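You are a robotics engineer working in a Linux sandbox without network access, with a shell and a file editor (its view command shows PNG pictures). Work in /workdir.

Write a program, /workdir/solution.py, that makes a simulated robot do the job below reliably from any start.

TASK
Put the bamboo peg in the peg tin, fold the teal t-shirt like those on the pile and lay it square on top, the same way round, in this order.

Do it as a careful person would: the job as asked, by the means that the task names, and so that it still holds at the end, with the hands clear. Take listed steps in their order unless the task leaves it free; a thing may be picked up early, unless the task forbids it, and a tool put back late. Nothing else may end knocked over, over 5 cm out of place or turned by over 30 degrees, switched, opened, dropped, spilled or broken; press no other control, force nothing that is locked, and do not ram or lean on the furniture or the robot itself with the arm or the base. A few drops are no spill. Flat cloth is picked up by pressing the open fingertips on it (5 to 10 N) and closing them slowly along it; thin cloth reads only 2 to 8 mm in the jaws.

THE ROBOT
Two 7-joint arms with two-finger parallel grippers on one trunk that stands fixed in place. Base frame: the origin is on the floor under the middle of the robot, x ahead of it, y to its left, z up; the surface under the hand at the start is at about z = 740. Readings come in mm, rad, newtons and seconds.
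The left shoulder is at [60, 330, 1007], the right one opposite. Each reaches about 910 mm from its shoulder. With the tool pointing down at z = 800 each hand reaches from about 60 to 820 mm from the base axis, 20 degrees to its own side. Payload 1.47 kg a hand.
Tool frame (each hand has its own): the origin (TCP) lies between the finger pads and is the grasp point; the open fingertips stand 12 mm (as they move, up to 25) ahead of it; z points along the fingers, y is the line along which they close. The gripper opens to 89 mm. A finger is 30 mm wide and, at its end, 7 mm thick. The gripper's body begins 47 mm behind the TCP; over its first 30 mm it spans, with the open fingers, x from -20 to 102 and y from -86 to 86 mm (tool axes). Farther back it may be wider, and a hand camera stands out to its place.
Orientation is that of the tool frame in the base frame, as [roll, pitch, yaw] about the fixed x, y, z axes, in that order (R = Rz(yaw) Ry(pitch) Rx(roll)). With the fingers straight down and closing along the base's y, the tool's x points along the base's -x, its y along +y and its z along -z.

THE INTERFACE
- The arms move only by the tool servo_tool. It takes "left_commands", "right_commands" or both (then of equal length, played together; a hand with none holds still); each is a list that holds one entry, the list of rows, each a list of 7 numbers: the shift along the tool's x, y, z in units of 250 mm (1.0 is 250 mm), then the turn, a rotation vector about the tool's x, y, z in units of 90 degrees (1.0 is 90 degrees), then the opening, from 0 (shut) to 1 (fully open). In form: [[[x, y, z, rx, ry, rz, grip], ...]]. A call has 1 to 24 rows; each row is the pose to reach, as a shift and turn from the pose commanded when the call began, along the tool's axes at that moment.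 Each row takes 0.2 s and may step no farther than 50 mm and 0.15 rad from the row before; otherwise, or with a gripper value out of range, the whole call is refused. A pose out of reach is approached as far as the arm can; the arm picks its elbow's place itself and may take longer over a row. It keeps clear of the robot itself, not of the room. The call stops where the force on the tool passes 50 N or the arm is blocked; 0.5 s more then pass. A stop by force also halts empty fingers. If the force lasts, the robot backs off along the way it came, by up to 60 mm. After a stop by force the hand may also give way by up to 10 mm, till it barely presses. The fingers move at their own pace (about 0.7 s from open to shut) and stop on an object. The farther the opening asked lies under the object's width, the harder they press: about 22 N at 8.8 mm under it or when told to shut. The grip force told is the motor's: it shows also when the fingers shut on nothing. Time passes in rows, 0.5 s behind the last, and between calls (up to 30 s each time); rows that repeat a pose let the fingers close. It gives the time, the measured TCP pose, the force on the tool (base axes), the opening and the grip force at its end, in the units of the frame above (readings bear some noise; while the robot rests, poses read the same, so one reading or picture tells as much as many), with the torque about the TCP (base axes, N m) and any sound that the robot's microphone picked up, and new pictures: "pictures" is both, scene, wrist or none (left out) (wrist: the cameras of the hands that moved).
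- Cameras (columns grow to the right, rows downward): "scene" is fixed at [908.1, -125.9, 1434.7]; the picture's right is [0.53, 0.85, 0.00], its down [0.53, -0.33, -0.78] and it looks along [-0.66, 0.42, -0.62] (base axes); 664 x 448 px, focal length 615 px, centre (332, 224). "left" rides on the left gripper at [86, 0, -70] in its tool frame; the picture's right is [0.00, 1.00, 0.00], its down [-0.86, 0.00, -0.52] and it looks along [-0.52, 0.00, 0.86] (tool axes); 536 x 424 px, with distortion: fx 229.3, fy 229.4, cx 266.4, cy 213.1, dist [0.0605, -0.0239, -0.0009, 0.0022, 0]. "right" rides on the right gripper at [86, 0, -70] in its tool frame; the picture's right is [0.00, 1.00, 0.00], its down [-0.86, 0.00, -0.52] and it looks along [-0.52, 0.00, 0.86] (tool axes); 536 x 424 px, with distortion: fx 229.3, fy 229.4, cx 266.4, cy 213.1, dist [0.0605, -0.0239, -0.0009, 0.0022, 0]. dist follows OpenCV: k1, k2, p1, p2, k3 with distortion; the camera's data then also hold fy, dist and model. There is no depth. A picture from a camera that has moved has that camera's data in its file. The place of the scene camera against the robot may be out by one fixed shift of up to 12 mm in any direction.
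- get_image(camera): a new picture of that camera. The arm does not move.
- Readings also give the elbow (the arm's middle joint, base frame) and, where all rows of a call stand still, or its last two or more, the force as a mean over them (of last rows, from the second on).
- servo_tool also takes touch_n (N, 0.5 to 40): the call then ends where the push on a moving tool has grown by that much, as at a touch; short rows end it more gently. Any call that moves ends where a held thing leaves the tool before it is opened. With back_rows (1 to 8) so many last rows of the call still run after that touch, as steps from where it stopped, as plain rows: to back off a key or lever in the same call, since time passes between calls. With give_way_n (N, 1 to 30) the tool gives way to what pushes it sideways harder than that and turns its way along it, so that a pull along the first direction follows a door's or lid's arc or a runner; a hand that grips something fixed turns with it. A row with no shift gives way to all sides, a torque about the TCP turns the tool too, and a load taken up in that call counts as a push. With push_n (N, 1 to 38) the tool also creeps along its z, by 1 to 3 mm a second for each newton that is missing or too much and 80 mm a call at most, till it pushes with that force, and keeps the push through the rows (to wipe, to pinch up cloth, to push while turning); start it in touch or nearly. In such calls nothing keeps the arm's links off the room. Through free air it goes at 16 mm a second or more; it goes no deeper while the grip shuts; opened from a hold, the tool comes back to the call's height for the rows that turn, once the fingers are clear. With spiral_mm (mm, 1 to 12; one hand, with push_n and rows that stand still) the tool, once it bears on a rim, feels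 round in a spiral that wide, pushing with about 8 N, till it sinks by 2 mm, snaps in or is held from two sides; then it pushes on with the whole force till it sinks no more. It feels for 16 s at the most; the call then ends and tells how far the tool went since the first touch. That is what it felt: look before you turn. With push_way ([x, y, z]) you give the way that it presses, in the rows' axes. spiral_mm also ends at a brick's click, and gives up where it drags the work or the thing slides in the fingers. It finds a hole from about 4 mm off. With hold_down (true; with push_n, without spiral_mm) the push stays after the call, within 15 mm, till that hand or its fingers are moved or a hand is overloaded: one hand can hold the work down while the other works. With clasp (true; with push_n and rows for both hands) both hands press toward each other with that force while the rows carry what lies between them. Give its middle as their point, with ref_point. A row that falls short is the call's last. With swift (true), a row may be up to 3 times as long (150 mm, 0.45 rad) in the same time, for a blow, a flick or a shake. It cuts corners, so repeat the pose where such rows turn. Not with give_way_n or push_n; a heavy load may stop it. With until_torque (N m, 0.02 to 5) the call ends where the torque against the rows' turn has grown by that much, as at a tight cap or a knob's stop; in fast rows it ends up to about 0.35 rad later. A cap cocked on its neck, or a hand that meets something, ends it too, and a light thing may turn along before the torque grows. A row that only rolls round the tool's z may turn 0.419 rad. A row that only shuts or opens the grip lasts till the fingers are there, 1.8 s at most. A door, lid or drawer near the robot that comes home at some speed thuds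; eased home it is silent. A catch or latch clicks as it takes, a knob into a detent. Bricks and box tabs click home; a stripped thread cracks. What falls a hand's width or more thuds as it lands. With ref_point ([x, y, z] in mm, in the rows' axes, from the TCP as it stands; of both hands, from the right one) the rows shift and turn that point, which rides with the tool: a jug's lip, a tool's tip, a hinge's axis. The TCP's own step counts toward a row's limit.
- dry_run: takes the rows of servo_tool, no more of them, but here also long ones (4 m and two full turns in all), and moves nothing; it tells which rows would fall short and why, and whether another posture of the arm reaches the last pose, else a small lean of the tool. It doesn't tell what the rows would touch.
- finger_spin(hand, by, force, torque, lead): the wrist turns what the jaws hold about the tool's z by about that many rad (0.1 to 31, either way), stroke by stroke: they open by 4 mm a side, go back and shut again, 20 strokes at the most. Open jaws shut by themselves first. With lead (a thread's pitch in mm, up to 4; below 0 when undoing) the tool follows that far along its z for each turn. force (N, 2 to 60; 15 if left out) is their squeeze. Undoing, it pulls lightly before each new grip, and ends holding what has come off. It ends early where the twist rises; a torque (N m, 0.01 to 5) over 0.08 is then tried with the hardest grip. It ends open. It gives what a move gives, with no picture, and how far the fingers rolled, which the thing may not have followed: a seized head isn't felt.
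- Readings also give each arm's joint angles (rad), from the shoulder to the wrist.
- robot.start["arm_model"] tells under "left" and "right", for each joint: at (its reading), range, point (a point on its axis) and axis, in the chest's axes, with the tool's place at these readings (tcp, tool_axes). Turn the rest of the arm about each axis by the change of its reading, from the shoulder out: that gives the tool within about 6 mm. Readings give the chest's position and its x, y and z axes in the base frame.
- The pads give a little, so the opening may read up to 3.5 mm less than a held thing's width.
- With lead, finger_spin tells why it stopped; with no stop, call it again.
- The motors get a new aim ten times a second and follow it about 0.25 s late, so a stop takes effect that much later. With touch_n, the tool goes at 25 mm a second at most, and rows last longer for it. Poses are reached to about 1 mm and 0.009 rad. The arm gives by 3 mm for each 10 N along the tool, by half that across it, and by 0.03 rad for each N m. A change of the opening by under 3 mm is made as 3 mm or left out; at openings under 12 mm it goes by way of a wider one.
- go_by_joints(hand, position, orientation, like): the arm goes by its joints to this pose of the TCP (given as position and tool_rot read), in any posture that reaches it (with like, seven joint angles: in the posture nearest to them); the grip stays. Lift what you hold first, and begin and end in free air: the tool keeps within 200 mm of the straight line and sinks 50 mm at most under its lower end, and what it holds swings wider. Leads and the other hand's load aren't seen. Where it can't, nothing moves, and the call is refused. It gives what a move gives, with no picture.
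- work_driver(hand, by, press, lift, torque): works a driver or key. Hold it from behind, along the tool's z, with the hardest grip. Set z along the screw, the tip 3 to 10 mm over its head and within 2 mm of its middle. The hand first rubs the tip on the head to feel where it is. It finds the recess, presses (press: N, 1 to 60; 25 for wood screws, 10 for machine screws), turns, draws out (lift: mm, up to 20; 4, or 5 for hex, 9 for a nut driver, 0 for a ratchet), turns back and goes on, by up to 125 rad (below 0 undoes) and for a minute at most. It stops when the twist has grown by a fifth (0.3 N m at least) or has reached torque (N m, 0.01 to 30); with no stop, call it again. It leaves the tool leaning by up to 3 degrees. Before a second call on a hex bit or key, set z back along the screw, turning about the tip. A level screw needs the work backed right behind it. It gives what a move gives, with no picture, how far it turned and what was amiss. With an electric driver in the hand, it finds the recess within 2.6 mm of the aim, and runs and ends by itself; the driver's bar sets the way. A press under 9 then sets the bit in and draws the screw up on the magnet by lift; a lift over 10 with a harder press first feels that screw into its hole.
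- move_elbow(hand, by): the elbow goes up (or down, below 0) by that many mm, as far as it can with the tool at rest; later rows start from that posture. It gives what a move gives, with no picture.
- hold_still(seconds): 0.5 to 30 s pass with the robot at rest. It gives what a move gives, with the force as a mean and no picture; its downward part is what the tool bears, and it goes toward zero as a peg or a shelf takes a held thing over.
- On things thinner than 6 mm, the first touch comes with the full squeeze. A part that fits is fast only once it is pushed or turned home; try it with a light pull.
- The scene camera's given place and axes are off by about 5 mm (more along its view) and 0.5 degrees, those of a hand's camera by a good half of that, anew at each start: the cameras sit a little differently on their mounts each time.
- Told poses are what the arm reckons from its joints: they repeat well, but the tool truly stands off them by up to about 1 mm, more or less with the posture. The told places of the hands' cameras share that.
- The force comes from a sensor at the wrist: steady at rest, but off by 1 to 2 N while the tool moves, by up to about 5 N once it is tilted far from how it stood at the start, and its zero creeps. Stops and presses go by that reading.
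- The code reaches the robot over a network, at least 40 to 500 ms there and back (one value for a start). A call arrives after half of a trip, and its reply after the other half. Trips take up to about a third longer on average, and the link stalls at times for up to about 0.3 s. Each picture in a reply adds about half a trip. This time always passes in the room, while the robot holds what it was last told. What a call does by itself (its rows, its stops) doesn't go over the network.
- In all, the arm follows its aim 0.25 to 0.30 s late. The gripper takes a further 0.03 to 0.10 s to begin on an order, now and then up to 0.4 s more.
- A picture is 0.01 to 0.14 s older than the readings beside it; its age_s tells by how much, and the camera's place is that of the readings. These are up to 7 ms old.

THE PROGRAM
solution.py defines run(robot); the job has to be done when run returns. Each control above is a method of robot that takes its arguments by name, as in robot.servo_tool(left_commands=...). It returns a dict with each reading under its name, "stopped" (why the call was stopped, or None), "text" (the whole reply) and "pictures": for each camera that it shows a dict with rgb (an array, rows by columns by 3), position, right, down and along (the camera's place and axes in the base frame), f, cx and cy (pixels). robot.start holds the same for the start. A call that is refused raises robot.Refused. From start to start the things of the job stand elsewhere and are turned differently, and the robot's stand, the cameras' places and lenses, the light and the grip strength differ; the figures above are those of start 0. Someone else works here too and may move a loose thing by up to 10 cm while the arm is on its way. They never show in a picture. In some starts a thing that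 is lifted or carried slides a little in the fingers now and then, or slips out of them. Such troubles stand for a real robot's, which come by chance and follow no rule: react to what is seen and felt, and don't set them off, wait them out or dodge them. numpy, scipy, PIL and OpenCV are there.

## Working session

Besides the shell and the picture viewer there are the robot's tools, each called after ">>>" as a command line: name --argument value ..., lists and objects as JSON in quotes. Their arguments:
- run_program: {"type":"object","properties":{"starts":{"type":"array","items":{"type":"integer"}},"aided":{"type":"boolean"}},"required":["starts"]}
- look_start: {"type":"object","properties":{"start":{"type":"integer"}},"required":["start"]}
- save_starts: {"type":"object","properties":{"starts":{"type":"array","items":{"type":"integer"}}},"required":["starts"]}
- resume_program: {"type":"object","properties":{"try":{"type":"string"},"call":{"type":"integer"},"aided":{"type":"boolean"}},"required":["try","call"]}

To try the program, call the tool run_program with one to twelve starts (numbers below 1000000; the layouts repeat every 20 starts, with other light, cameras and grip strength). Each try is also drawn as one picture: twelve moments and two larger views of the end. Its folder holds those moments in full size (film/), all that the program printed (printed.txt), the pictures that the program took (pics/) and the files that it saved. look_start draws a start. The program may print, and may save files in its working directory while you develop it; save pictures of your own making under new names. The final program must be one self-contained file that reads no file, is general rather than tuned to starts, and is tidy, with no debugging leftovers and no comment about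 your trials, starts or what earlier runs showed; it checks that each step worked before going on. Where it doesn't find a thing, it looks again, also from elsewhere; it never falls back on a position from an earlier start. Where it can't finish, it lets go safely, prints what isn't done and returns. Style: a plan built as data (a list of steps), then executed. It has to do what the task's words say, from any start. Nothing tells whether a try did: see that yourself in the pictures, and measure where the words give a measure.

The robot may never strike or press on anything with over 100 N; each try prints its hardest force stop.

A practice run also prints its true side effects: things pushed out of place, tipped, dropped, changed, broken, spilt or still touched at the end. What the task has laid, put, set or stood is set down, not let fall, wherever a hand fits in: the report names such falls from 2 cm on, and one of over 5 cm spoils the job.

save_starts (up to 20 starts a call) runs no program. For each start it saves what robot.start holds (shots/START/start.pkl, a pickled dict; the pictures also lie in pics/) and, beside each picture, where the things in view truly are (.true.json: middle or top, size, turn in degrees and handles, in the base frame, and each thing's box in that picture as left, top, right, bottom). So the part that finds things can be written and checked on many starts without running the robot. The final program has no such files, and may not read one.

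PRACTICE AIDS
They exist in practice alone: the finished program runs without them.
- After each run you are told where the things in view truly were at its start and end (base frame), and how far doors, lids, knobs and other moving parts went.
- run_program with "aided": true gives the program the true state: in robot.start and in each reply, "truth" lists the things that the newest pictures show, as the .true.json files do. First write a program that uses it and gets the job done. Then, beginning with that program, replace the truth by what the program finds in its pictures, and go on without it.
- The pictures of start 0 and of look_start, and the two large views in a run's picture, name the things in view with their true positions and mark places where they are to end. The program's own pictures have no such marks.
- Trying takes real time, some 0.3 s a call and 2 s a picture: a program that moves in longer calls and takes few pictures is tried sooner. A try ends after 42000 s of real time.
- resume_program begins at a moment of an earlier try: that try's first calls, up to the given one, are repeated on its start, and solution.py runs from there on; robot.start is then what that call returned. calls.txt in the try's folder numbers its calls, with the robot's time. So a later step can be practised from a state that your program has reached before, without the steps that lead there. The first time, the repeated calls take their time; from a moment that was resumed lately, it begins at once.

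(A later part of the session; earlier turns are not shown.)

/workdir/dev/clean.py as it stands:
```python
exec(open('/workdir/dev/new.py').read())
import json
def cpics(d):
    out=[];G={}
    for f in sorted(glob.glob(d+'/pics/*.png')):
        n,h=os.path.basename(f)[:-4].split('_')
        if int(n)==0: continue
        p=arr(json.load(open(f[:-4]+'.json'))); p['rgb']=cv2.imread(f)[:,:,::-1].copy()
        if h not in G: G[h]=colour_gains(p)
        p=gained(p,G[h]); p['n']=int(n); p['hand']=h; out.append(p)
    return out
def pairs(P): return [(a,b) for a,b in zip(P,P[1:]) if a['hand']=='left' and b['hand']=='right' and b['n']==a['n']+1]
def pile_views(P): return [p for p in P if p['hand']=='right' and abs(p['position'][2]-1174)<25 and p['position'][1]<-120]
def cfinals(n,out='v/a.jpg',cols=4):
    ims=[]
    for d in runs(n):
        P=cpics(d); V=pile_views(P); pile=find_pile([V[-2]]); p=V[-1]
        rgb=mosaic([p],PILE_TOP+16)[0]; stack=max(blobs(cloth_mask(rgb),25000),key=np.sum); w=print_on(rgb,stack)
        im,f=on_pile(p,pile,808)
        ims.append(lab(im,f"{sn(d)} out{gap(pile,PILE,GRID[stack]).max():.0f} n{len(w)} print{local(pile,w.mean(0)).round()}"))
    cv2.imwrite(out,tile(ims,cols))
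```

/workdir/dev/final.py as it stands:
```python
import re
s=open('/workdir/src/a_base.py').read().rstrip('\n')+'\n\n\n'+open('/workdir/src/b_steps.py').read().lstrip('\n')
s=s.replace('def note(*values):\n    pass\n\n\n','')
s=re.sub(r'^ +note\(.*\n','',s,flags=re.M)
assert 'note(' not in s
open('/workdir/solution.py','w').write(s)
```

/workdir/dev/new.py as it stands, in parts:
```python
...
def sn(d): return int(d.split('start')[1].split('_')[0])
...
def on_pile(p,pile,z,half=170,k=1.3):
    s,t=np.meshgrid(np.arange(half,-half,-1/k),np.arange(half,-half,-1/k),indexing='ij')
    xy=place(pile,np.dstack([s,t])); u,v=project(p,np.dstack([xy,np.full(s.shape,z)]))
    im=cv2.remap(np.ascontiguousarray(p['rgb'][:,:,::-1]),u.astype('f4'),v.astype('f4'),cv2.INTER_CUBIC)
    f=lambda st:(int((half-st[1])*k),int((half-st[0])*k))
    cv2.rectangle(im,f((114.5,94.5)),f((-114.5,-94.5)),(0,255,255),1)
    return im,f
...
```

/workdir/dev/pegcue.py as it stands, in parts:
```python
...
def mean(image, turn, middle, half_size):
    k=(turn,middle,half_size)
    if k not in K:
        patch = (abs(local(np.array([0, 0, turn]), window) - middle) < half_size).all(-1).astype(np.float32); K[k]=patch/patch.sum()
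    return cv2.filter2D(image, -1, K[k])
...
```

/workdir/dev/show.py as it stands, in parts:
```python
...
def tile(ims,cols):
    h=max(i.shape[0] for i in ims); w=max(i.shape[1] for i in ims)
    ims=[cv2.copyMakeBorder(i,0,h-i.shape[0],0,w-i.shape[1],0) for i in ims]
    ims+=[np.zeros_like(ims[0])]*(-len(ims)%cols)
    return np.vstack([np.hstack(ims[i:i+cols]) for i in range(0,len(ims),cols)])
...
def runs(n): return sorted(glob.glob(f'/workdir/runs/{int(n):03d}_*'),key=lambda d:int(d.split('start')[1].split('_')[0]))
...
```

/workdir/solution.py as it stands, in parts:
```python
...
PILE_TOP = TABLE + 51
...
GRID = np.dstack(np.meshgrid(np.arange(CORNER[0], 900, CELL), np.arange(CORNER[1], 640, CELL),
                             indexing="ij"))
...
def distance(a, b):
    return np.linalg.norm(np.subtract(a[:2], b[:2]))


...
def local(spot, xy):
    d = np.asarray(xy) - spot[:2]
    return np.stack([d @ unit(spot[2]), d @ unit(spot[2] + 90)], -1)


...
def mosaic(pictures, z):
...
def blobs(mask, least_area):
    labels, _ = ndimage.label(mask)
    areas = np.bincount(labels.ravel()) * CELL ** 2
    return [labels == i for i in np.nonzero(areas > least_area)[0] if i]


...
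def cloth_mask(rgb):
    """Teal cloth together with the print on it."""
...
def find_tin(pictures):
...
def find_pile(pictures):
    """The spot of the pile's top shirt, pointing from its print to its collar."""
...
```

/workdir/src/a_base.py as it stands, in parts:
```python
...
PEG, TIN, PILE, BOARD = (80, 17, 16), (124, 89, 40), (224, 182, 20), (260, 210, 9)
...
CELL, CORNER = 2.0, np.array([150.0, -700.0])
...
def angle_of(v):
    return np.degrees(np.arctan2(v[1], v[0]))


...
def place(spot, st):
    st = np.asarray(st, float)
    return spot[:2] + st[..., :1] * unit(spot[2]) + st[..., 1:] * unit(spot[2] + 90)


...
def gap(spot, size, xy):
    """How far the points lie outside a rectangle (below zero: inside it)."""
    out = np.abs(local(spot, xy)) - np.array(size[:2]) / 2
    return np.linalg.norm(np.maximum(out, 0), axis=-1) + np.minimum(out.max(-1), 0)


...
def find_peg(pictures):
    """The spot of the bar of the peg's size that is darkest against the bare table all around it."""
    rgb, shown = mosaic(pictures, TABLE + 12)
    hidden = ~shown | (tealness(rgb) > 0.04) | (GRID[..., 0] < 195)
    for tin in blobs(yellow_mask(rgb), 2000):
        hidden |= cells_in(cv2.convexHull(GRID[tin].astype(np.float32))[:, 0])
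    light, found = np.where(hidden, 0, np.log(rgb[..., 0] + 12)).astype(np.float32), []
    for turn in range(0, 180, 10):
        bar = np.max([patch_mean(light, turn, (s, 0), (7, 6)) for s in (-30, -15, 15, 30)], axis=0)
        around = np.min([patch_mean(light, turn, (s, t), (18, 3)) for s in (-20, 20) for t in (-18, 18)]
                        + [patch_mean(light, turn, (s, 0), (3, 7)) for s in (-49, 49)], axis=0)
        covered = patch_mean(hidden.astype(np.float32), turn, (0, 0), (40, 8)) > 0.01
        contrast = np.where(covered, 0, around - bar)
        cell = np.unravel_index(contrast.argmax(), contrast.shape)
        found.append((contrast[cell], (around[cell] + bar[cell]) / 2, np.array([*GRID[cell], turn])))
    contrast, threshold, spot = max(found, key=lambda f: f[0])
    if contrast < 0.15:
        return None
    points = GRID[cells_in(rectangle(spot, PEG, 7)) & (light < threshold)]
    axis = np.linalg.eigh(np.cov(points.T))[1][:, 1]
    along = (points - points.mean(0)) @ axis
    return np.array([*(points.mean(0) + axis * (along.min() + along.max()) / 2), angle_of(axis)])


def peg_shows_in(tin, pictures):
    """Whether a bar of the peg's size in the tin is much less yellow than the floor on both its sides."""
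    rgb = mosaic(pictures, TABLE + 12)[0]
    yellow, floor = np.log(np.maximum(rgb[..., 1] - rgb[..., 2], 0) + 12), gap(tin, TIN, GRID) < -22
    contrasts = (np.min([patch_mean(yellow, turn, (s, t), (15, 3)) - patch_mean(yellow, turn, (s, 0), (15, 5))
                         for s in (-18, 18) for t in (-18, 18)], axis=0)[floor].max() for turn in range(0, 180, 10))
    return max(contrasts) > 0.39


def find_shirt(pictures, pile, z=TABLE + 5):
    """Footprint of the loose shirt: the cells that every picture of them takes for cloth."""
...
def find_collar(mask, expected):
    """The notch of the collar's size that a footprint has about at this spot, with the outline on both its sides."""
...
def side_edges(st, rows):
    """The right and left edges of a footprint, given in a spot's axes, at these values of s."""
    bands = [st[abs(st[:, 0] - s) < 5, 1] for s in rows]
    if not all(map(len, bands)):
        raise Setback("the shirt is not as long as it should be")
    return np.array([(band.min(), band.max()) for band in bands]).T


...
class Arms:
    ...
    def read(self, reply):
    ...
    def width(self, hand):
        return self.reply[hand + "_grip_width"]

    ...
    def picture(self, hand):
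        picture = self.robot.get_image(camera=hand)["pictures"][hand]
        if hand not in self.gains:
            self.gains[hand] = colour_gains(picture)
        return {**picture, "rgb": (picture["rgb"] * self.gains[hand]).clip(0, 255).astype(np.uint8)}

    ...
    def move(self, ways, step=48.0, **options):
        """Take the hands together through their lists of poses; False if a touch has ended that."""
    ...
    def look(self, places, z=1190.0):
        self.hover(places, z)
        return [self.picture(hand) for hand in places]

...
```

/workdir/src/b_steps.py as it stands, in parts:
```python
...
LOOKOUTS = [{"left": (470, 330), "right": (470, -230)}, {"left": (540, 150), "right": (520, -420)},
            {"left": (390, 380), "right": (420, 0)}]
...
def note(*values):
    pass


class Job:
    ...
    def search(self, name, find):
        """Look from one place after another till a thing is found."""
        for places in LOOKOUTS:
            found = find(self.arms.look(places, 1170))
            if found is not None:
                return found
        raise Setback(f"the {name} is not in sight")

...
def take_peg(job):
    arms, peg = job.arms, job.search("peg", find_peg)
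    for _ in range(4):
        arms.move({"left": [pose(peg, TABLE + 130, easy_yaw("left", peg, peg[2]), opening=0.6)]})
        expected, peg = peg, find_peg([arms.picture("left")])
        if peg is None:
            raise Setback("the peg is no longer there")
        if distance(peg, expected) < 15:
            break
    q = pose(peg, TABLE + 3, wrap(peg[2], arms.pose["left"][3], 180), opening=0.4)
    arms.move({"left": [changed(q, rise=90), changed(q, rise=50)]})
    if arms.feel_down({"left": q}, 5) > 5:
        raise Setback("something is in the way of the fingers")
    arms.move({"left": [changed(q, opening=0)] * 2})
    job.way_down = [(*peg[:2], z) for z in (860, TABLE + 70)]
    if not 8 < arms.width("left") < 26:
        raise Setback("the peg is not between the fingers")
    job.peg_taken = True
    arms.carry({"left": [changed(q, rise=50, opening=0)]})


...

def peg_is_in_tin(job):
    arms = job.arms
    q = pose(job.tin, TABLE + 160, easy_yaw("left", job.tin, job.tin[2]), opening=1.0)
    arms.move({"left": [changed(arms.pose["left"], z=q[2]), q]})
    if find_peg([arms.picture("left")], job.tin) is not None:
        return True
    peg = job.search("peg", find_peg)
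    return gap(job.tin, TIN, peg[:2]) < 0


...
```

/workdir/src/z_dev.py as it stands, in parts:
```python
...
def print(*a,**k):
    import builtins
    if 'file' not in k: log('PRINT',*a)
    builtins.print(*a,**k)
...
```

```bash
cd /workdir && python3 - <<'E'
s=open('src/a_base.py').read()
assert s.count('if contrast < 0.15:')==1 and s.count('max(contrasts) > 0.39')==1
s=s.replace('if contrast < 0.15:','if contrast < 0.21:').replace('max(contrasts) > 0.39','max(contrasts) > 0.41')
open('src/a_base.py','w').write(s)
s=open('src/b_steps.py').read()
old='''def peg_is_in_tin(job):
    arms = job.arms
'''
new='''def peg_is_in_tin(job):
    """Look into the tin from close by and, if the peg does not show, find the tin anew and look from high above."""
    arms = job.arms
'''
assert old in s; s=s.replace(old,new)
old='''    if find_peg([arms.picture("left")], job.tin) is not None:
        return True
    peg = job.search("peg", find_peg)
    return gap(job.tin, TIN, peg[:2]) < 0
'''
new='''    if peg_shows_in(job.tin, [arms.picture("left")]):
        return True
    job.tin = job.search("tin", find_tin)
    return peg_shows_in(job.tin, arms.look(LOOKOUTS[0], 1170))
'''
assert old in s; s=s.replace(old,new)
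old='''    if not 8 < arms.width("left") < 26:
        raise'''
new='''    if not 8 < arms.width("left") < 26:
        arms.move({"left": [q] * 2})
        raise'''
assert old in s; s=s.replace(old,new)
open('src/b_steps.py','w').write(s)
E
python3 dev/final.py; diff src/sol021.py solution.py; cat dev/fake2.py | head -70
```

```text
288,293c288,289
< def find_peg(pictures, tin=None):
<     """The spot of the bar of the peg's size that is darkest against all around it, anywhere or in the tin."""
<     rgb, shown = mosaic(pictures, TABLE + 12)
<     hidden = ~shown | (tealness(rgb) > 0.04) | (GRID[..., 0] < 195)
<     elsewhere = tin is not None and gap(tin, TIN, GRID) > -25
<     light = np.where(hidden, 0, np.log(rgb[..., 0] + 12)).astype(np.float32)
---
> def patch_mean(image, turn, middle, half_size):
>     """For each cell, the mean of a top view over a patch that is laid out from there at this angle."""
294a291,292
>     patch = (abs(local(np.array([0, 0, turn]), window) - middle) < half_size).all(-1).astype(np.float32)
>     return cv2.filter2D(image, -1, patch / patch.sum())
296,298d293
<     def mean(image, turn, middle, half_size):
<         patch = (abs(local(np.array([0, 0, turn]), window) - middle) < half_size).all(-1).astype(np.float32)
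<         return cv2.filter2D(image, -1, patch / patch.sum())
300c295,301
<     found = []
---
> def find_peg(pictures):
>     """The spot of the bar of the peg's size that is darkest against the bare table all around it."""
>     rgb, shown = mosaic(pictures, TABLE + 12)
>     hidden = ~shown | (tealness(rgb) > 0.04) | (GRID[..., 0] < 195)
>     for tin in blobs(yellow_mask(rgb), 2000):
>         hidden |= cells_in(cv2.convexHull(GRID[tin].astype(np.float32))[:, 0])
>     light, found = np.where(hidden, 0, np.log(rgb[..., 0] + 12)).astype(np.float32), []
302,306c303,307
<         bar = np.max([mean(light, turn, (s, 0), (7, 6)) for s in (-30, -15, 15, 30)], axis=0)
<         around = np.min([mean(light, turn, (s, t), (18, 3)) for s in (-20, 20) for t in (-18, 18)]
<                         + [mean(light, turn, (s, 0), (3, 7)) for s in (-49, 49)], axis=0)
<         covered = mean(hidden.astype(np.float32), turn, (0, 0), (40, 8)) > 0.01
<         contrast = np.where(covered | elsewhere, 0, around - bar)
---
>         bar = np.max([patch_mean(light, turn, (s, 0), (7, 6)) for s in (-30, -15, 15, 30)], axis=0)
>         around = np.min([patch_mean(light, turn, (s, t), (18, 3)) for s in (-20, 20) for t in (-18, 18)]
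>                         + [patch_mean(light, turn, (s, 0), (3, 7)) for s in (-49, 49)], axis=0)
>         covered = patch_mean(hidden.astype(np.float32), turn, (0, 0), (40, 8)) > 0.01
>         contrast = np.where(covered, 0, around - bar)
310c311
<     if contrast < (0.15 if tin is None else 0.1):
---
>     if contrast < 0.21:
317a319,327
> def peg_shows_in(tin, pictures):
>     """Whether a bar of the peg's size in the tin is much less yellow than the floor on both its sides."""
>     rgb = mosaic(pictures, TABLE + 12)[0]
>     yellow, floor = np.log(np.maximum(rgb[..., 1] - rgb[..., 2], 0) + 12), gap(tin, TIN, GRID) < -22
>     contrasts = (np.min([patch_mean(yellow, turn, (s, t), (15, 3)) - patch_mean(yellow, turn, (s, 0), (15, 5))
>                          for s in (-18, 18) for t in (-18, 18)], axis=0)[floor].max() for turn in range(0, 180, 10))
>     return max(contrasts) > 0.41
> 
> 
721a732
>         arms.move({"left": [q] * 2})
745a757
>     """Look into the tin from close by and, if the peg does not show, find the tin anew and look from high above."""
749c761
<     if find_peg([arms.picture("left")], job.tin) is not None:
---
>     if peg_shows_in(job.tin, [arms.picture("left")]):
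751,752c763,764
<     peg = job.search("peg", find_peg)
<     return gap(job.tin, TIN, peg[:2]) < 0
---
>     job.tin = job.search("tin", find_tin)
>     return peg_shows_in(job.tin, arms.look(LOOKOUTS[0], 1170))
"""Runs the steps on the kinematic stand-in with made-up sightings."""
import sys; sys.path.insert(0,'/workdir/dev')
from fake import Fake
import pickle,itertools,numpy as np
from layouts import L
CHEST=(75,-90)
def go(n,extra='',verbose=False):
    G={}; exec(open('/workdir/src/a_base.py').read()+open('/workdir/src/b_steps.py').read()+extra,G)
    l=L[n%20]; f=Fake(n); place=G['place']; cells=G['cells_in']; GRID=G['GRID']; SH=G['SHIRT']
    pile=l.get('pile',np.array([400,-470.,10]))
    G['find_tin']=lambda P:l['tin'].copy(); G['find_pile']=lambda P:pile.copy()
    G['find_peg']=lambda P,z=None:(l['tin'] if z is not None else l['peg']).copy(); ec=itertools.cycle([118,99]); G['fold_edge']=lambda *a:next(ec)
    heap=np.array([(452,0),(400,10),(320,100),(335,210),(490,150),(495,55)],float)
    G['find_shirt']=lambda *a:cells(heap); le=G['loose_ends']
    G['find_hanging_corner']=lambda P,top:np.array([390,15,988.])
    G['Arms'].picture=lambda s,h:None
    D=np.load('/workdir/dev/D.npy')
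    def step():
        fr=sys._getframe(); names=[]
        while fr: names.append(fr.f_code.co_name); fr=fr.f_back
        return next((x for x in names[::-1] if x in [s.action.__name__ for s in G['PLAN']]),'x')
    def see(s,middle,z=0):
        x=min(middle[0]+60,525); s.arms.look({"left": (x, np.clip(middle[1] + 150, 150, 340)), "right": (x, min(middle[1] - 150, -100))}); st=step()
        F=-1
        poly={'find_shoulders':D,'find_outline':SH,'check_right_side':np.c_[SH[:,0],F*np.minimum(F*SH[:,1],93)],'find_hem':np.c_[SH[:,0],SH[:,1].clip(-93,93)],'find_packet':np.c_[SH[:,0].clip(0,214),SH[:,1].clip(-93,93)]}.get(st)
        s.footprint=cells(place(s.shirt,poly)); s.points=GRID[s.footprint]; return np.tile(place(s.shirt,CHEST),(500*(st=='find_shoulders'),1))
    G['Job'].see_shirt=see; G['mosaic']=lambda *a:(None,None); G['cloth_mask']=lambda *a:cells(G['rectangle'](pile,G['PILE'])); G['print_on']=lambda *a:np.tile(place(pile,(-45,3)),(500,1))
    sv=f.servo_tool
    def servo(**k):
        o=sv(**k)
        if step()=='put_peg_in_tin' and f.g['left']==0: o['left_grip_width']=16
        for h in f.track:
            if f.track[h]:
                Q=np.array(f.track[h]); 
                if verbose or abs(Q[:,6]).max()>2.9 or Q[:,3].max()>2.97: print('    ',f.n,step(),h,np.round(f.p[h]),'j7',Q[:,6].min().round(2),Q[:,6].max().round(2),'j4',Q[:,3].max().round(2),'j6',Q[:,5].min().round(2),Q[:,5].max().round(2),file=sys.stderr)
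        for h in f.track:
            for q in f.track[h]:
                p,R,_,_=f.K[h].fk(q); tip=p+24.5*R[:,2]
                for nm,sp,sz,top in (('tin',l['tin'],G['TIN'],780),('pile',pile,G['PILE'],791)):
                    g=G['gap'](sp,sz,tip[:2])
                    if g<30 and tip[2]<top+12 and step() not in('put_peg_in_tin','pat_flat'): print('   NEAR',nm,step(),h,round(g),np.round(tip),file=sys.stderr)
        return o
    f.servo_tool=servo
    fs=G['Job'].free_spot
    def free(s,shape,*a):
        r=fs(s,shape,*a); p=place(r,G['dense'](shape,12.)); print('   spot',r,'tin',G['gap'](s.tin,G['TIN'],p).min().round(),'board',G['gap'](s.pile,G['BOARD'],p).min().round(),file=sys.stderr); return r
    G['Job'].free_spot=free; G['MOST_SETBACKS']=0
    print('start',n,file=sys.stderr); G['run'](f); print('   time',round(f.t),'calls',f.n,file=sys.stderr)
if __name__=='__main__':
    ex=''
    for n in sys.argv[1:]:
        if n.endswith('.py'): ex=open(n).read(); continue
        go(int(n.rstrip('v')),extra=f'\nSTART={int(n.rstrip("v"))}\nlog=lambda *a:None\n'+ex,verbose=n.endswith('v'))
```

```bash
cd /workdir && sed -i "s/G\['find_peg'\]=lambda P,z=None:(l\['tin'\] if z is not None else l\['peg'\]).copy();/G['find_peg']=lambda P:l['peg'].copy(); pc=itertools.cycle([False,True]); G['peg_shows_in']=lambda *a:next(pc);/" dev/fake2.py && (timeout 250 python3 dev/fake2.py 4 8 2>&1 | tail -14) & 
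cd /workdir && cat > /tmp/t.py <<'E'
exec(open('dev/clean.py').read())
exec(open('solution.py').read())
for d in runs(21)+runs(19):
    P=cpics(d); first=pairs(P)[0]; tin=find_tin(first); peg=find_peg(first)
    close=next(p for p in P if p['hand']=='left' and p['position'][2]<1000)
    chk=[p for p in P if p['hand']=='left' and abs(p['position'][2]-993)<4 and p['along'][2]<-0.7 and distance(p['position'],tin)<110 and p['n']>20]
    after=next(q for q in pairs(P) if q[0]['n']>chk[0]['n'])
    t=time.time(); a=peg_shows_in(tin,first); dt=time.time()-t
    print(sn(d),'peg',peg,find_peg([close]),'| empty',a,'| close',peg_shows_in(tin,chk[:1]),'far',peg_shows_in(tin,after),'loose',find_peg(after),'%.1fs'%dt,flush=True)
E
timeout 500 python3 /tmp/t.py; wait
```

```text
   close call 45 [126, 0, 21, 22] [ 490.  266. 1214.] [ 490. -100. 1214.]
   close call 69 [129, 11, 23, 23] [262. 171. 788.] [256.  58. 788.]
   close call 70 [121, 4, 23, 23] [219. 169. 868.] [211.  58. 868.]
   close call 71 [122, 0, 23, 23] [ 426.  267. 1214.] [ 426. -100. 1214.]
     78 lay_on_pile left [ 328. -163.  828.] j7 2.39 2.95 j4 2.08 j6 0.5 1.24
     79 lay_on_pile left [ 285. -173.  922.] j7 2.92 2.98 j4 2.09 j6 0.5 0.74
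     80 pat_flat left [470. 330. 964.] j7 0.23 2.93 j4 2.47 j6 0.73 1.11
   time 206 calls 95
start 8
   spot [370.  20.   0.] tin 24.0 board 86.0
   spot [235.   4.   0.] tin 27.0 board 143.0
   close call 44 [136, 4, 23, 23] [244.  72. 854.] [244. -64. 854.]
   close call 45 [136, 0, 23, 23] [ 510.  154. 1214.] [ 510. -146. 1214.]
   time 205 calls 94
900 peg [333.4 355.1 176. ] [330.  353.4 176.1] | empty False | close True far True loose None 1.8s
901 peg [362.  329.3 100.7] [360.2 321.4 101.8] | empty False | close True far True loose None 2.1s
902 peg [332.6 422.7 124.2] [328.4 424.9 123.9] | empty False | close True far True loose None 2.0s
903 peg [340.7 305.8  50.9] [336.1 306.1  49. ] | empty False | close True far True loose None 1.9s
904 peg [328.7 430.6  99.3] [324.4 433.8  98.1] | empty False | close True far True loose None 1.9s
905 peg [362.2 398.   75.7] [355.1 400.   76.3] | empty False | close True far True loose None 1.9s
906 peg [330.4 401.   77.6] [327.1 406.   77.6] | empty False | close True far True loose None 1.9s
907 peg [347.8 324.9 104.9] [348.6 325.1 104.6] | empty False | close True far True loose None 2.3s
909 peg [ 349.3  443.6 -136.1] [ 348.1  445.8 -136.6] | empty False | close True far True loose None 1.8s
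910 peg [337.8 444.5 132.4] [339.6 444.9 130.9] | empty False | close True far True loose None 1.9s
915 peg [337.2 278.3 176.7] [334.2 275.6 176.4] | empty False | close True far True loose None 1.8s
916 peg [355.9 455.6  86.6] [355.3 458.2  86.1] | empty False | close True far True loose None 1.7s
800 peg [328.1 352.9 177.7] [325.1 355.7 176.8] | empty False | close True far True loose None 1.7s
802 peg [333.1 418.7 124. ] [327.5 422.  123.7] | empty False | close True far True loose None 1.8s
804 peg [328.7 427.   99.8] [326.5 432.8  98.5] | empty False | close True far True loose None 1.8s
806 peg [327.8 404.5  76.9] [323.  407.4  78.3] | empty False | close True far True loose None 1.8s
808 peg [329.3 280.1  91. ] [324.2 282.   90.2] | empty False | close True far True loose None 1.7s
811 peg [ 337.3  371.1 -155.9] [ 332.3  372.7 -155.8] | empty False | close True far True loose None 1.9s
812 peg [ 332.5  458.  -139.8] [ 330.   460.2 -140.1] | empty False | close True far True loose None 2.0s
813 peg [324.4 294.3 100.4] [318.9 297.2 101.6] | empty False | close True far True loose None 2.1s
814 peg [337.1 376.1 124.2] [335.2 372.7 125. ] | empty False | close True far True loose None 1.7s
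817 peg [344.  396.7  87.8] [340.  395.   88.9] | empty False | close True far True loose None 2.0s
818 peg [ 345.   354.4 -163.7] [ 339.8  356.9 -163.4] | empty False | close True far True loose None 1.9s
819 peg [343.4 390.3 156.6] [342.5 389.9 157.1] | empty False | close True far True loose None 2.0s
```

```bash
cd /workdir && cp solution.py src/sol022.py && grep -c "note(" solution.py; python3 -m pyflakes solution.py 2>&1 | head
```

```text
0
python3.13: No module named pyflakes
```

>>> run_program --starts '[908,911,912,913,914,917,918,919,921,924]'

```text
start 908: the program ran to its end; ended at 256 s after 125 calls; force stops 0; side effects: none; picture: runs/022_start908/film.png
truly, at the start (base frame, mm): bamboo peg middle [325.0, 281.0, 748.0], turned -90.0 degrees; peg tin top [466.0, 277.0, 744.0], turned -86.0 degrees; teal t-shirt middle [403.0, 14.0, 772.0], its own corners (two of the hem, then the upper outer ends) [[324.0, 10.0, 741.0], [396.0, 18.0, 741.0], [452.0, -84.0, 741.0], [348.0, 91.0, 741.0]], the middle of its top edge [487.0, -8.0, 745.0], 21% lying open; peg tin middle [466.0, 277.0, 760.0], turned -86.0 degrees
truly, at the end (base frame, mm): bamboo peg middle [465.0, 282.0, 752.0], turned -86.0 degrees; peg tin top [466.0, 277.0, 744.0], turned -86.0 degrees; teal t-shirt middle [366.0, -455.0, 804.0], its own corners (two of the hem, then the upper outer ends) [[466.0, -460.0, 801.0], [432.0, -511.0, 808.0], [369.0, -498.0, 803.0], [376.0, -455.0, 807.0]], the middle of its top edge [474.0, -475.0, 798.0], 28% lying open; peg tin middle [466.0, 277.0, 760.0], turned -86.0 degrees

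start 911: the program ran to its end; ended at 248 s after 128 calls; force stops 0; side effects: none; picture: runs/022_start911/film.png
truly, at the start (base frame, mm): bamboo peg middle [326.0, 371.0, 748.0], turned 24.0 degrees; peg tin top [508.0, 447.0, 744.0], turned -63.0 degrees; teal t-shirt middle [403.0, 114.0, 772.0], its own corners (two of the hem, then the upper outer ends) [[324.0, 110.0, 741.0], [396.0, 118.0, 741.0], [452.0, 16.0, 741.0], [348.0, 191.0, 741.0]], the middle of its top edge [487.0, 92.0, 745.0], 21% lying open; peg tin middle [508.0, 447.0, 760.0], turned -63.0 degrees; folded teal t-shirt middle [408.0, -181.0, 780.0], turned -62.0 degrees; folded teal t-shirt middle [420.0, -187.0, 759.0], turned -65.0 degrees; shirt board middle [415.0, -181.0, 744.0], turned -64.0 degrees
truly, at the end (base frame, mm): bamboo peg middle [510.0, 446.0, 752.0], turned -63.0 degrees; peg tin top [508.0, 447.0, 744.0], turned -63.0 degrees; teal t-shirt middle [398.0, -186.0, 803.0], its own corners (two of the hem, then the upper outer ends) [[480.0, -133.0, 797.0], [498.0, -181.0, 801.0], [395.0, -160.0, 809.0], [403.0, -132.0, 805.0]], the middle of its top edge [502.0, -158.0, 792.0], 26% lying open; folded teal t-shirt middle [408.0, -181.0, 780.0], turned -62.0 degrees; folded teal t-shirt middle [420.0, -187.0, 759.0], turned -65.0 degrees

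start 912: the program ran to its end; ended at 257 s after 131 calls; force stops 0; side effects: none; picture: runs/022_start912/film.png
truly, at the start (base frame, mm): bamboo peg middle [333.0, 456.0, 748.0], turned -140.0 degrees; peg tin top [495.0, 388.0, 744.0], turned -91.0 degrees; teal t-shirt middle [403.0, 114.0, 772.0], its own corners (two of the hem, then the upper outer ends) [[324.0, 110.0, 741.0], [396.0, 118.0, 741.0], [452.0, 16.0, 741.0], [348.0, 191.0, 741.0]], the middle of its top edge [487.0, 92.0, 745.0], 21% lying open; folded teal t-shirt middle [378.0, -201.0, 780.0], turned -84.0 degrees; peg tin middle [495.0, 388.0, 760.0], turned -91.0 degrees; folded teal t-shirt middle [392.0, -204.0, 759.0], turned -86.0 degrees; shirt board middle [385.0, -204.0, 744.0], turned -85.0 degrees
truly, at the end (base frame, mm): bamboo peg middle [494.0, 385.0, 752.0], turned -90.0 degrees; peg tin top [495.0, 388.0, 744.0], turned -91.0 degrees; teal t-shirt middle [368.0, -203.0, 803.0], its own corners (two of the hem, then the upper outer ends) [[458.0, -179.0, 801.0], [455.0, -243.0, 797.0], [416.0, -184.0, 813.0], [367.0, -150.0, 800.0]], the middle of its top edge [477.0, -193.0, 792.0], 27% lying open; folded teal t-shirt middle [378.0, -201.0, 780.0], turned -84.0 degrees; folded teal t-shirt middle [392.0, -204.0, 759.0], turned -86.0 degrees; peg tin middle [495.0, 388.0, 760.0], turned -91.0 degrees

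start 913: the program ran to its end; ended at 314 s after 124 calls; force stops 0; side effects: none; picture: runs/022_start913/film.png
truly, at the start (base frame, mm): bamboo peg middle [320.0, 298.0, 748.0], turned 102.0 degrees; peg tin top [433.0, 271.0, 744.0], turned 84.0 degrees; teal t-shirt middle [403.0, 14.0, 772.0], its own corners (two of the hem, then the upper outer ends) [[324.0, 10.0, 741.0], [396.0, 18.0, 741.0], [452.0, -84.0, 741.0], [348.0, 91.0, 741.0]], the middle of its top edge [487.0, -8.0, 745.0], 21% lying open; peg tin middle [433.0, 271.0, 760.0], turned 84.0 degrees
truly, at the end (base frame, mm): bamboo peg middle [432.0, 270.0, 752.0], turned 84.0 degrees; peg tin top [433.0, 271.0, 744.0], turned 84.0 degrees; teal t-shirt middle [348.0, -416.0, 805.0], its own corners (two of the hem, then the upper outer ends) [[423.0, -359.0, 796.0], [433.0, -390.0, 798.0], [365.0, -425.0, 811.0], [330.0, -362.0, 803.0]], the middle of its top edge [451.0, -365.0, 799.0], 27% lying open; peg tin middle [433.0, 271.0, 760.0], turned 84.0 degrees

start 914: the program ran to its end; ended at 246 s after 125 calls; force stops 0; side effects: none; picture: runs/022_start914/film.png
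truly, at the start (base frame, mm): bamboo peg middle [333.0, 372.0, 748.0], turned -55.0 degrees; peg tin top [473.0, 401.0, 744.0], turned -87.0 degrees; teal t-shirt middle [403.0, 114.0, 772.0], its own corners (two of the hem, then the upper outer ends) [[324.0, 110.0, 741.0], [396.0, 118.0, 741.0], [452.0, 16.0, 741.0], [348.0, 191.0, 741.0]], the middle of its top edge [487.0, 92.0, 745.0], 21% lying open; peg tin middle [473.0, 401.0, 760.0], turned -87.0 degrees; folded teal t-shirt middle [436.0, -206.0, 780.0], turned -67.0 degrees; folded teal t-shirt middle [448.0, -210.0, 759.0], turned -69.0 degrees; shirt board middle [443.0, -207.0, 744.0], turned -68.0 degrees
truly, at the end (base frame, mm): bamboo peg middle [471.0, 400.0, 752.0], turned 92.0 degrees; peg tin top [473.0, 401.0, 744.0], turned -87.0 degrees; teal t-shirt middle [424.0, -210.0, 805.0], its own corners (two of the hem, then the upper outer ends) [[504.0, -158.0, 800.0], [508.0, -214.0, 802.0], [434.0, -227.0, 814.0], [426.0, -188.0, 801.0]], the middle of its top edge [530.0, -172.0, 792.0], 27% lying open; folded teal t-shirt middle [436.0, -206.0, 780.0], turned -67.0 degrees; folded teal t-shirt middle [448.0, -210.0, 759.0], turned -69.0 degrees; peg tin middle [473.0, 401.0, 760.0], turned -87.0 degrees

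start 917: the program ran to its end; ended at 249 s after 127 calls; force stops 0; side effects: none; picture: runs/022_start917/film.png
truly, at the start (base frame, mm): bamboo peg middle [340.0, 395.0, 748.0], turned -92.0 degrees; peg tin top [451.0, 374.0, 744.0], turned 14.0 degrees; teal t-shirt middle [403.0, 114.0, 772.0], its own corners (two of the hem, then the upper outer ends) [[324.0, 110.0, 741.0], [396.0, 118.0, 741.0], [452.0, 16.0, 741.0], [348.0, 191.0, 741.0]], the middle of its top edge [487.0, 92.0, 745.0], 21% lying open; peg tin middle [451.0, 374.0, 760.0], turned 14.0 degrees
truly, at the end (base frame, mm): bamboo peg middle [451.0, 376.0, 752.0], turned -165.0 degrees; peg tin top [451.0, 374.0, 744.0], turned 14.0 degrees; teal t-shirt middle [363.0, -371.0, 804.0], its own corners (two of the hem, then the upper outer ends) [[423.0, -337.0, 795.0], [446.0, -404.0, 795.0], [399.0, -387.0, 809.0], [375.0, -333.0, 806.0]], the middle of its top edge [475.0, -338.0, 780.0], 29% lying open; peg tin middle [451.0, 374.0, 760.0], turned 14.0 degrees

start 918: the program ran to its end; ended at 299 s after 129 calls; force stops 0; side effects: none; picture: runs/022_start918/film.png
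truly, at the start (base frame, mm): bamboo peg middle [333.0, 357.0, 748.0], turned 16.0 degrees; peg tin top [471.0, 378.0, 744.0], turned -91.0 degrees; teal t-shirt middle [403.0, 64.0, 772.0], its own corners (two of the hem, then the upper outer ends) [[324.0, 60.0, 741.0], [396.0, 68.0, 741.0], [452.0, -34.0, 741.0], [348.0, 141.0, 741.0]], the middle of its top edge [487.0, 42.0, 745.0], 21% lying open; peg tin middle [471.0, 378.0, 760.0], turned -91.0 degrees
truly, at the end (base frame, mm): bamboo peg middle [470.0, 374.0, 752.0], turned 88.0 degrees; peg tin top [471.0, 378.0, 744.0], turned -91.0 degrees; teal t-shirt middle [362.0, -443.0, 806.0], its own corners (two of the hem, then the upper outer ends) [[418.0, -416.0, 792.0], [453.0, -451.0, 795.0], [372.0, -448.0, 819.0], [360.0, -416.0, 805.0]], the middle of its top edge [476.0, -409.0, 796.0], 27% lying open; peg tin middle [471.0, 378.0, 760.0], turned -91.0 degrees

start 919: the program ran to its end; ended at 258 s after 129 calls; force stops 0; side effects: none; picture: runs/022_start919/film.png
truly, at the start (base frame, mm): bamboo peg middle [342.0, 386.0, 748.0], turned -23.0 degrees; peg tin top [470.0, 362.0, 744.0], turned -107.0 degrees; teal t-shirt middle [403.0, 114.0, 772.0], its own corners (two of the hem, then the upper outer ends) [[324.0, 110.0, 741.0], [396.0, 118.0, 741.0], [452.0, 16.0, 741.0], [348.0, 191.0, 741.0]], the middle of its top edge [487.0, 92.0, 745.0], 21% lying open; peg tin middle [470.0, 362.0, 760.0], turned -107.0 degrees; folded teal t-shirt middle [412.0, -203.0, 780.0], turned -104.0 degrees; folded teal t-shirt middle [419.0, -214.0, 759.0], turned -107.0 degrees; shirt board middle [417.0, -208.0, 744.0], turned -106.0 degrees
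truly, at the end (base frame, mm): bamboo peg middle [473.0, 363.0, 752.0], turned 73.0 degrees; peg tin top [470.0, 362.0, 744.0], turned -107.0 degrees; teal t-shirt middle [399.0, -198.0, 804.0], its own corners (two of the hem, then the upper outer ends) [[497.0, -198.0, 801.0], [464.0, -284.0, 802.0], [400.0, -167.0, 812.0], [420.0, -166.0, 800.0]], the middle of its top edge [487.0, -258.0, 792.0], 27% lying open; folded teal t-shirt middle [412.0, -203.0, 780.0], turned -104.0 degrees; folded teal t-shirt middle [419.0, -214.0, 759.0], turned -107.0 degrees; peg tin middle [470.0, 362.0, 760.0], turned -107.0 degrees

start 921: the program ran to its end; ended at 281 s after 124 calls; force stops 0; side effects: none; picture: runs/022_start921/film.png
truly, at the start (base frame, mm): bamboo peg middle [354.0, 323.0, 748.0], turned -78.0 degrees; peg tin top [517.0, 337.0, 744.0], turned -103.0 degrees; teal t-shirt middle [403.0, 14.0, 772.0], its own corners (two of the hem, then the upper outer ends) [[324.0, 10.0, 741.0], [396.0, 18.0, 741.0], [452.0, -84.0, 741.0], [348.0, 91.0, 741.0]], the middle of its top edge [487.0, -8.0, 745.0], 21% lying open; peg tin middle [517.0, 337.0, 760.0], turned -103.0 degrees
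truly, at the end (base frame, mm): bamboo peg middle [515.0, 335.0, 752.0], turned 78.0 degrees; peg tin top [515.0, 338.0, 744.0], turned -102.0 degrees; teal t-shirt middle [370.0, -448.0, 805.0], its own corners (two of the hem, then the upper outer ends) [[479.0, -421.0, 798.0], [451.0, -495.0, 794.0], [397.0, -440.0, 815.0], [370.0, -391.0, 804.0]], the middle of its top edge [477.0, -445.0, 792.0], 26% lying open; peg tin middle [515.0, 338.0, 760.0], turned -102.0 degrees

start 924: the program ran to its end; ended at 348 s after 172 calls; force stops 0; side effects: none; picture: runs/022_start924/film.png
truly, at the start (base frame, mm): bamboo peg middle [325.0, 427.0, 748.0], turned 99.0 degrees; peg tin top [441.0, 375.0, 744.0], turned 62.0 degrees; teal t-shirt middle [403.0, 114.0, 772.0], its own corners (two of the hem, then the upper outer ends) [[324.0, 110.0, 741.0], [396.0, 118.0, 741.0], [452.0, 16.0, 741.0], [348.0, 191.0, 741.0]], the middle of its top edge [487.0, 92.0, 745.0], 21% lying open; peg tin middle [441.0, 375.0, 760.0], turned 62.0 degrees; folded teal t-shirt middle [426.0, -201.0, 780.0], turned -77.0 degrees; folded teal t-shirt middle [439.0, -200.0, 759.0], turned -80.0 degrees; shirt board middle [433.0, -203.0, 744.0], turned -78.0 degrees
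truly, at the end (base frame, mm): bamboo peg middle [440.0, 368.0, 752.0], turned 63.0 degrees; peg tin top [441.0, 375.0, 744.0], turned 62.0 degrees; teal t-shirt middle [418.0, -204.0, 804.0], its own corners (two of the hem, then the upper outer ends) [[510.0, -161.0, 800.0], [524.0, -214.0, 796.0], [439.0, -264.0, 802.0], [418.0, -182.0, 800.0]], the middle of its top edge [527.0, -192.0, 801.0], 27% lying open; folded teal t-shirt middle [426.0, -201.0, 780.0], turned -77.0 degrees; folded teal t-shirt middle [439.0, -200.0, 759.0], turned -80.0 degrees; peg tin middle [441.0, 375.0, 760.0], turned 62.0 degrees
Could not find its outline: the shirt does not lie smooth
```

```bash
cd /workdir && cmp solution.py src/sol022.py && python3 -c "
exec(open('dev/clean.py').read()); cfinals(22)" 2>&1 | tail -5; cat > /tmp/m.py <<'E'
exec(open('dev/clean.py').read())
T={908:((373,-457,-10),(366,-455),(474,-475)),911:((408,-181,28),(398,-186),(502,-158)),912:((378,-201,6),(368,-203),(477,-193)),913:((371,-414,28),(348,-416),(451,-365)),914:((436,-206,23),(424,-210),(530,-172)),917:((358,-377,9),(363,-371),(475,-338)),918:(None,(362,-443),(476,-409)),919:((412,-203,-14),(399,-198),(487,-258)),921:((383,-442,-2),(370,-448),(477,-445)),924:((426,-201,13),(418,-204),(527,-192))}
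for d in runs(22):
    P=cpics(d); V=pile_views(P); seen=find_pile([V[-2]]); t,c,n=T[sn(d)]; pile=seen if t is None else np.array(t,float)
    rgb=mosaic([V[-1]],PILE_TOP+10)[0]; stack=max(blobs(cloth_mask(rgb),25000),key=np.sum); st=local(seen,GRID[stack])
    print(sn(d),'seen pile',seen,'| true middle',local(pile,c),'neck',local(pile,n),'| stack s',np.array([st[:,0].min(),st[:,0].max()]),'t',np.array([st[:,1].min(),st[:,1].max()]))
E
python3 /tmp/m.py; cat runs/022_*/printed.txt
```

```text
908 seen pile [ 373.9 -455.3  -10. ] | true middle [-7.2  0.8] neck [102.6  -0.2] | stack s [-111.9  114.5] t [-95.4 103.2]
911 seen pile [ 411.9 -183.9   25.2] | true middle [-11.2   0.3] neck [ 93.8 -23.8] | stack s [-115.7  112. ] t [-96.3  94.5]
912 seen pile [ 381.1 -200.9    4.4] | true middle [-10.2  -0.9] neck [99.3 -2.4] | stack s [-120.2  113.4] t [-107.2   94.9]
913 seen pile [ 375.3 -407.1   25.5] | true middle [-21.2   9. ] neck [93.6  5.7] | stack s [-129.5  112.1] t [-90.9 101. ]
914 seen pile [ 436.8 -204.2   20.4] | true middle [-12.6   1. ] neck [99.8 -5.4] | stack s [-121.9  113.4] t [-94.1  98.1]
917 seen pile [ 358.9 -375.1    8.2] | true middle [5.9 5.1] neck [121.7  20.2] | stack s [-113.3  133. ] t [-90.4 105.5]
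918 seen pile [ 375.5 -439.2   17.2] | true middle [-14.    0.3] neck [105.   -0.9] | stack s [-122.   115.9] t [-95.6  92.5]
919 seen pile [ 409.1 -204.1  -15.7] | true middle [-13.8   1.7] neck [ 86.1 -35.2] | stack s [-120.   112.2] t [-95.9  97.1]
921 seen pile [ 385.8 -445.4   -2.5] | true middle [-12.8  -6.5] neck [94.   0.3] | stack s [-119.1  113.9] t [-97.5  92.3]
924 seen pile [ 429.1 -197.9   10.5] | true middle [-8.5 -1.1] neck [100.4 -14. ] | stack s [-114.   111.8] t [-97.4  96.4]
Could not find its outline: the shirt does not lie smooth
```

View /workdir/v/a.jpg

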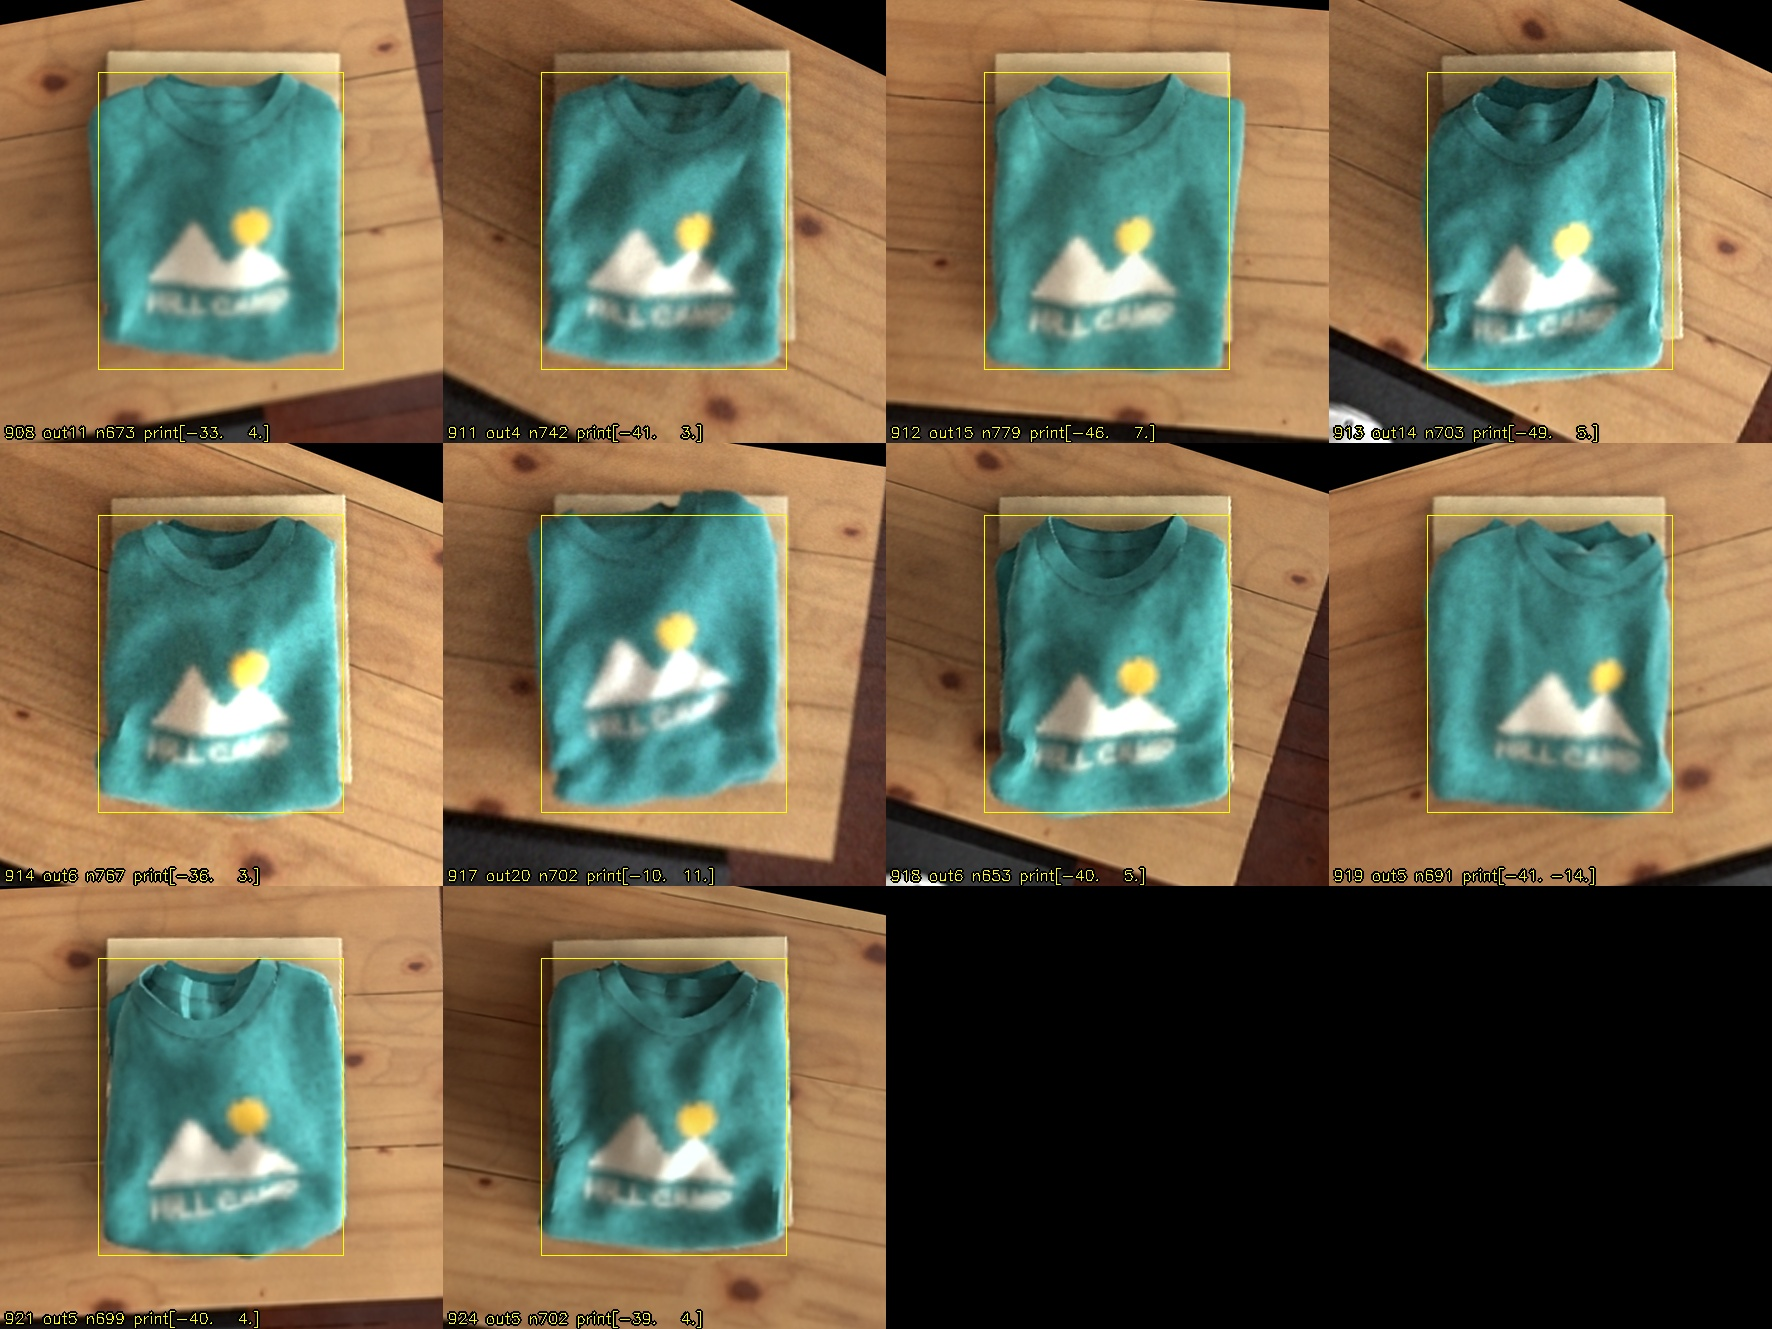

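```bash
cd /workdir && cat > dev/stages.py <<'E'
exec(open('dev/clean.py').read())
import pickle
def shirt_pairs(P):
    """the last four looks at the lying shirt: outline, right fold, strip, packet"""
    L=[q for q in pairs(P) if abs(q[0]['position'][2]-1284)<9]
    return L[-4:]
def flat(pair,spot,z,k=0.9):
    s,t=np.meshgrid(np.arange(-50,470,1/k),np.arange(240,-240,-1/k),indexing='ij')
    rgb=mosaic(pair,z)[0]; xy=place(spot,np.dstack([s,t])); c=(xy-CORNER)/CELL
    im=cv2.remap(rgb,c[...,1].astype('f4'),c[...,0].astype('f4'),cv2.INTER_CUBIC).clip(0,255).astype('u1')[:,:,::-1].copy()
    for tt in (-93,0,93): cv2.line(im,(int((240-tt)*k),0),(int((240-tt)*k),im.shape[0]),(0,255,255) if tt else (0,0,255),1)
    for ss in (0,220): cv2.line(im,(0,int((ss+50)*k)),(im.shape[1],int((ss+50)*k)),(0,255,255),1)
    return im
def frame(pair,pile):
    fp=find_shirt(pair,pile); pts=GRID[fp]
    y=np.median(pts[:,1]); guess=np.array([pts[:,0].min()+5,y,0.])
    col=find_collar(fp,guess)
    if col is None: return guess,fp
    right,left=side_edges(local(guess,pts),np.linspace(260,370,8)); neck=col.spot[:2]
    return np.r_[neck,angle_of(place(guess,(315,np.mean(left+right)/2))-neck)],fp
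def stages(d):
    P=cpics(d); V=pile_views(P); pile=find_pile([V[-2]]); L=shirt_pairs(P); spot,fp=frame(L[0],pile)
    ims=[lab(flat(q,spot,z),f'{sn(d)} {spot.round()}') for q,z in zip(L,(745,745,748,752))]
    ims.append(on_pile(V[-1],pile,808,k=1.1)[0]); return ims
if __name__=='__main__':
    ims=[]
    for a in sys.argv[1:]: ims+=stages(glob.glob(f'/workdir/runs/0[12][0-9]_start{a}')[-1])
    cv2.imwrite('v/a.jpg',tile(ims,5))
E
python3 dev/stages.py 917 919 911 901
```

```text
(no output)
```

View /workdir/v/a.jpg

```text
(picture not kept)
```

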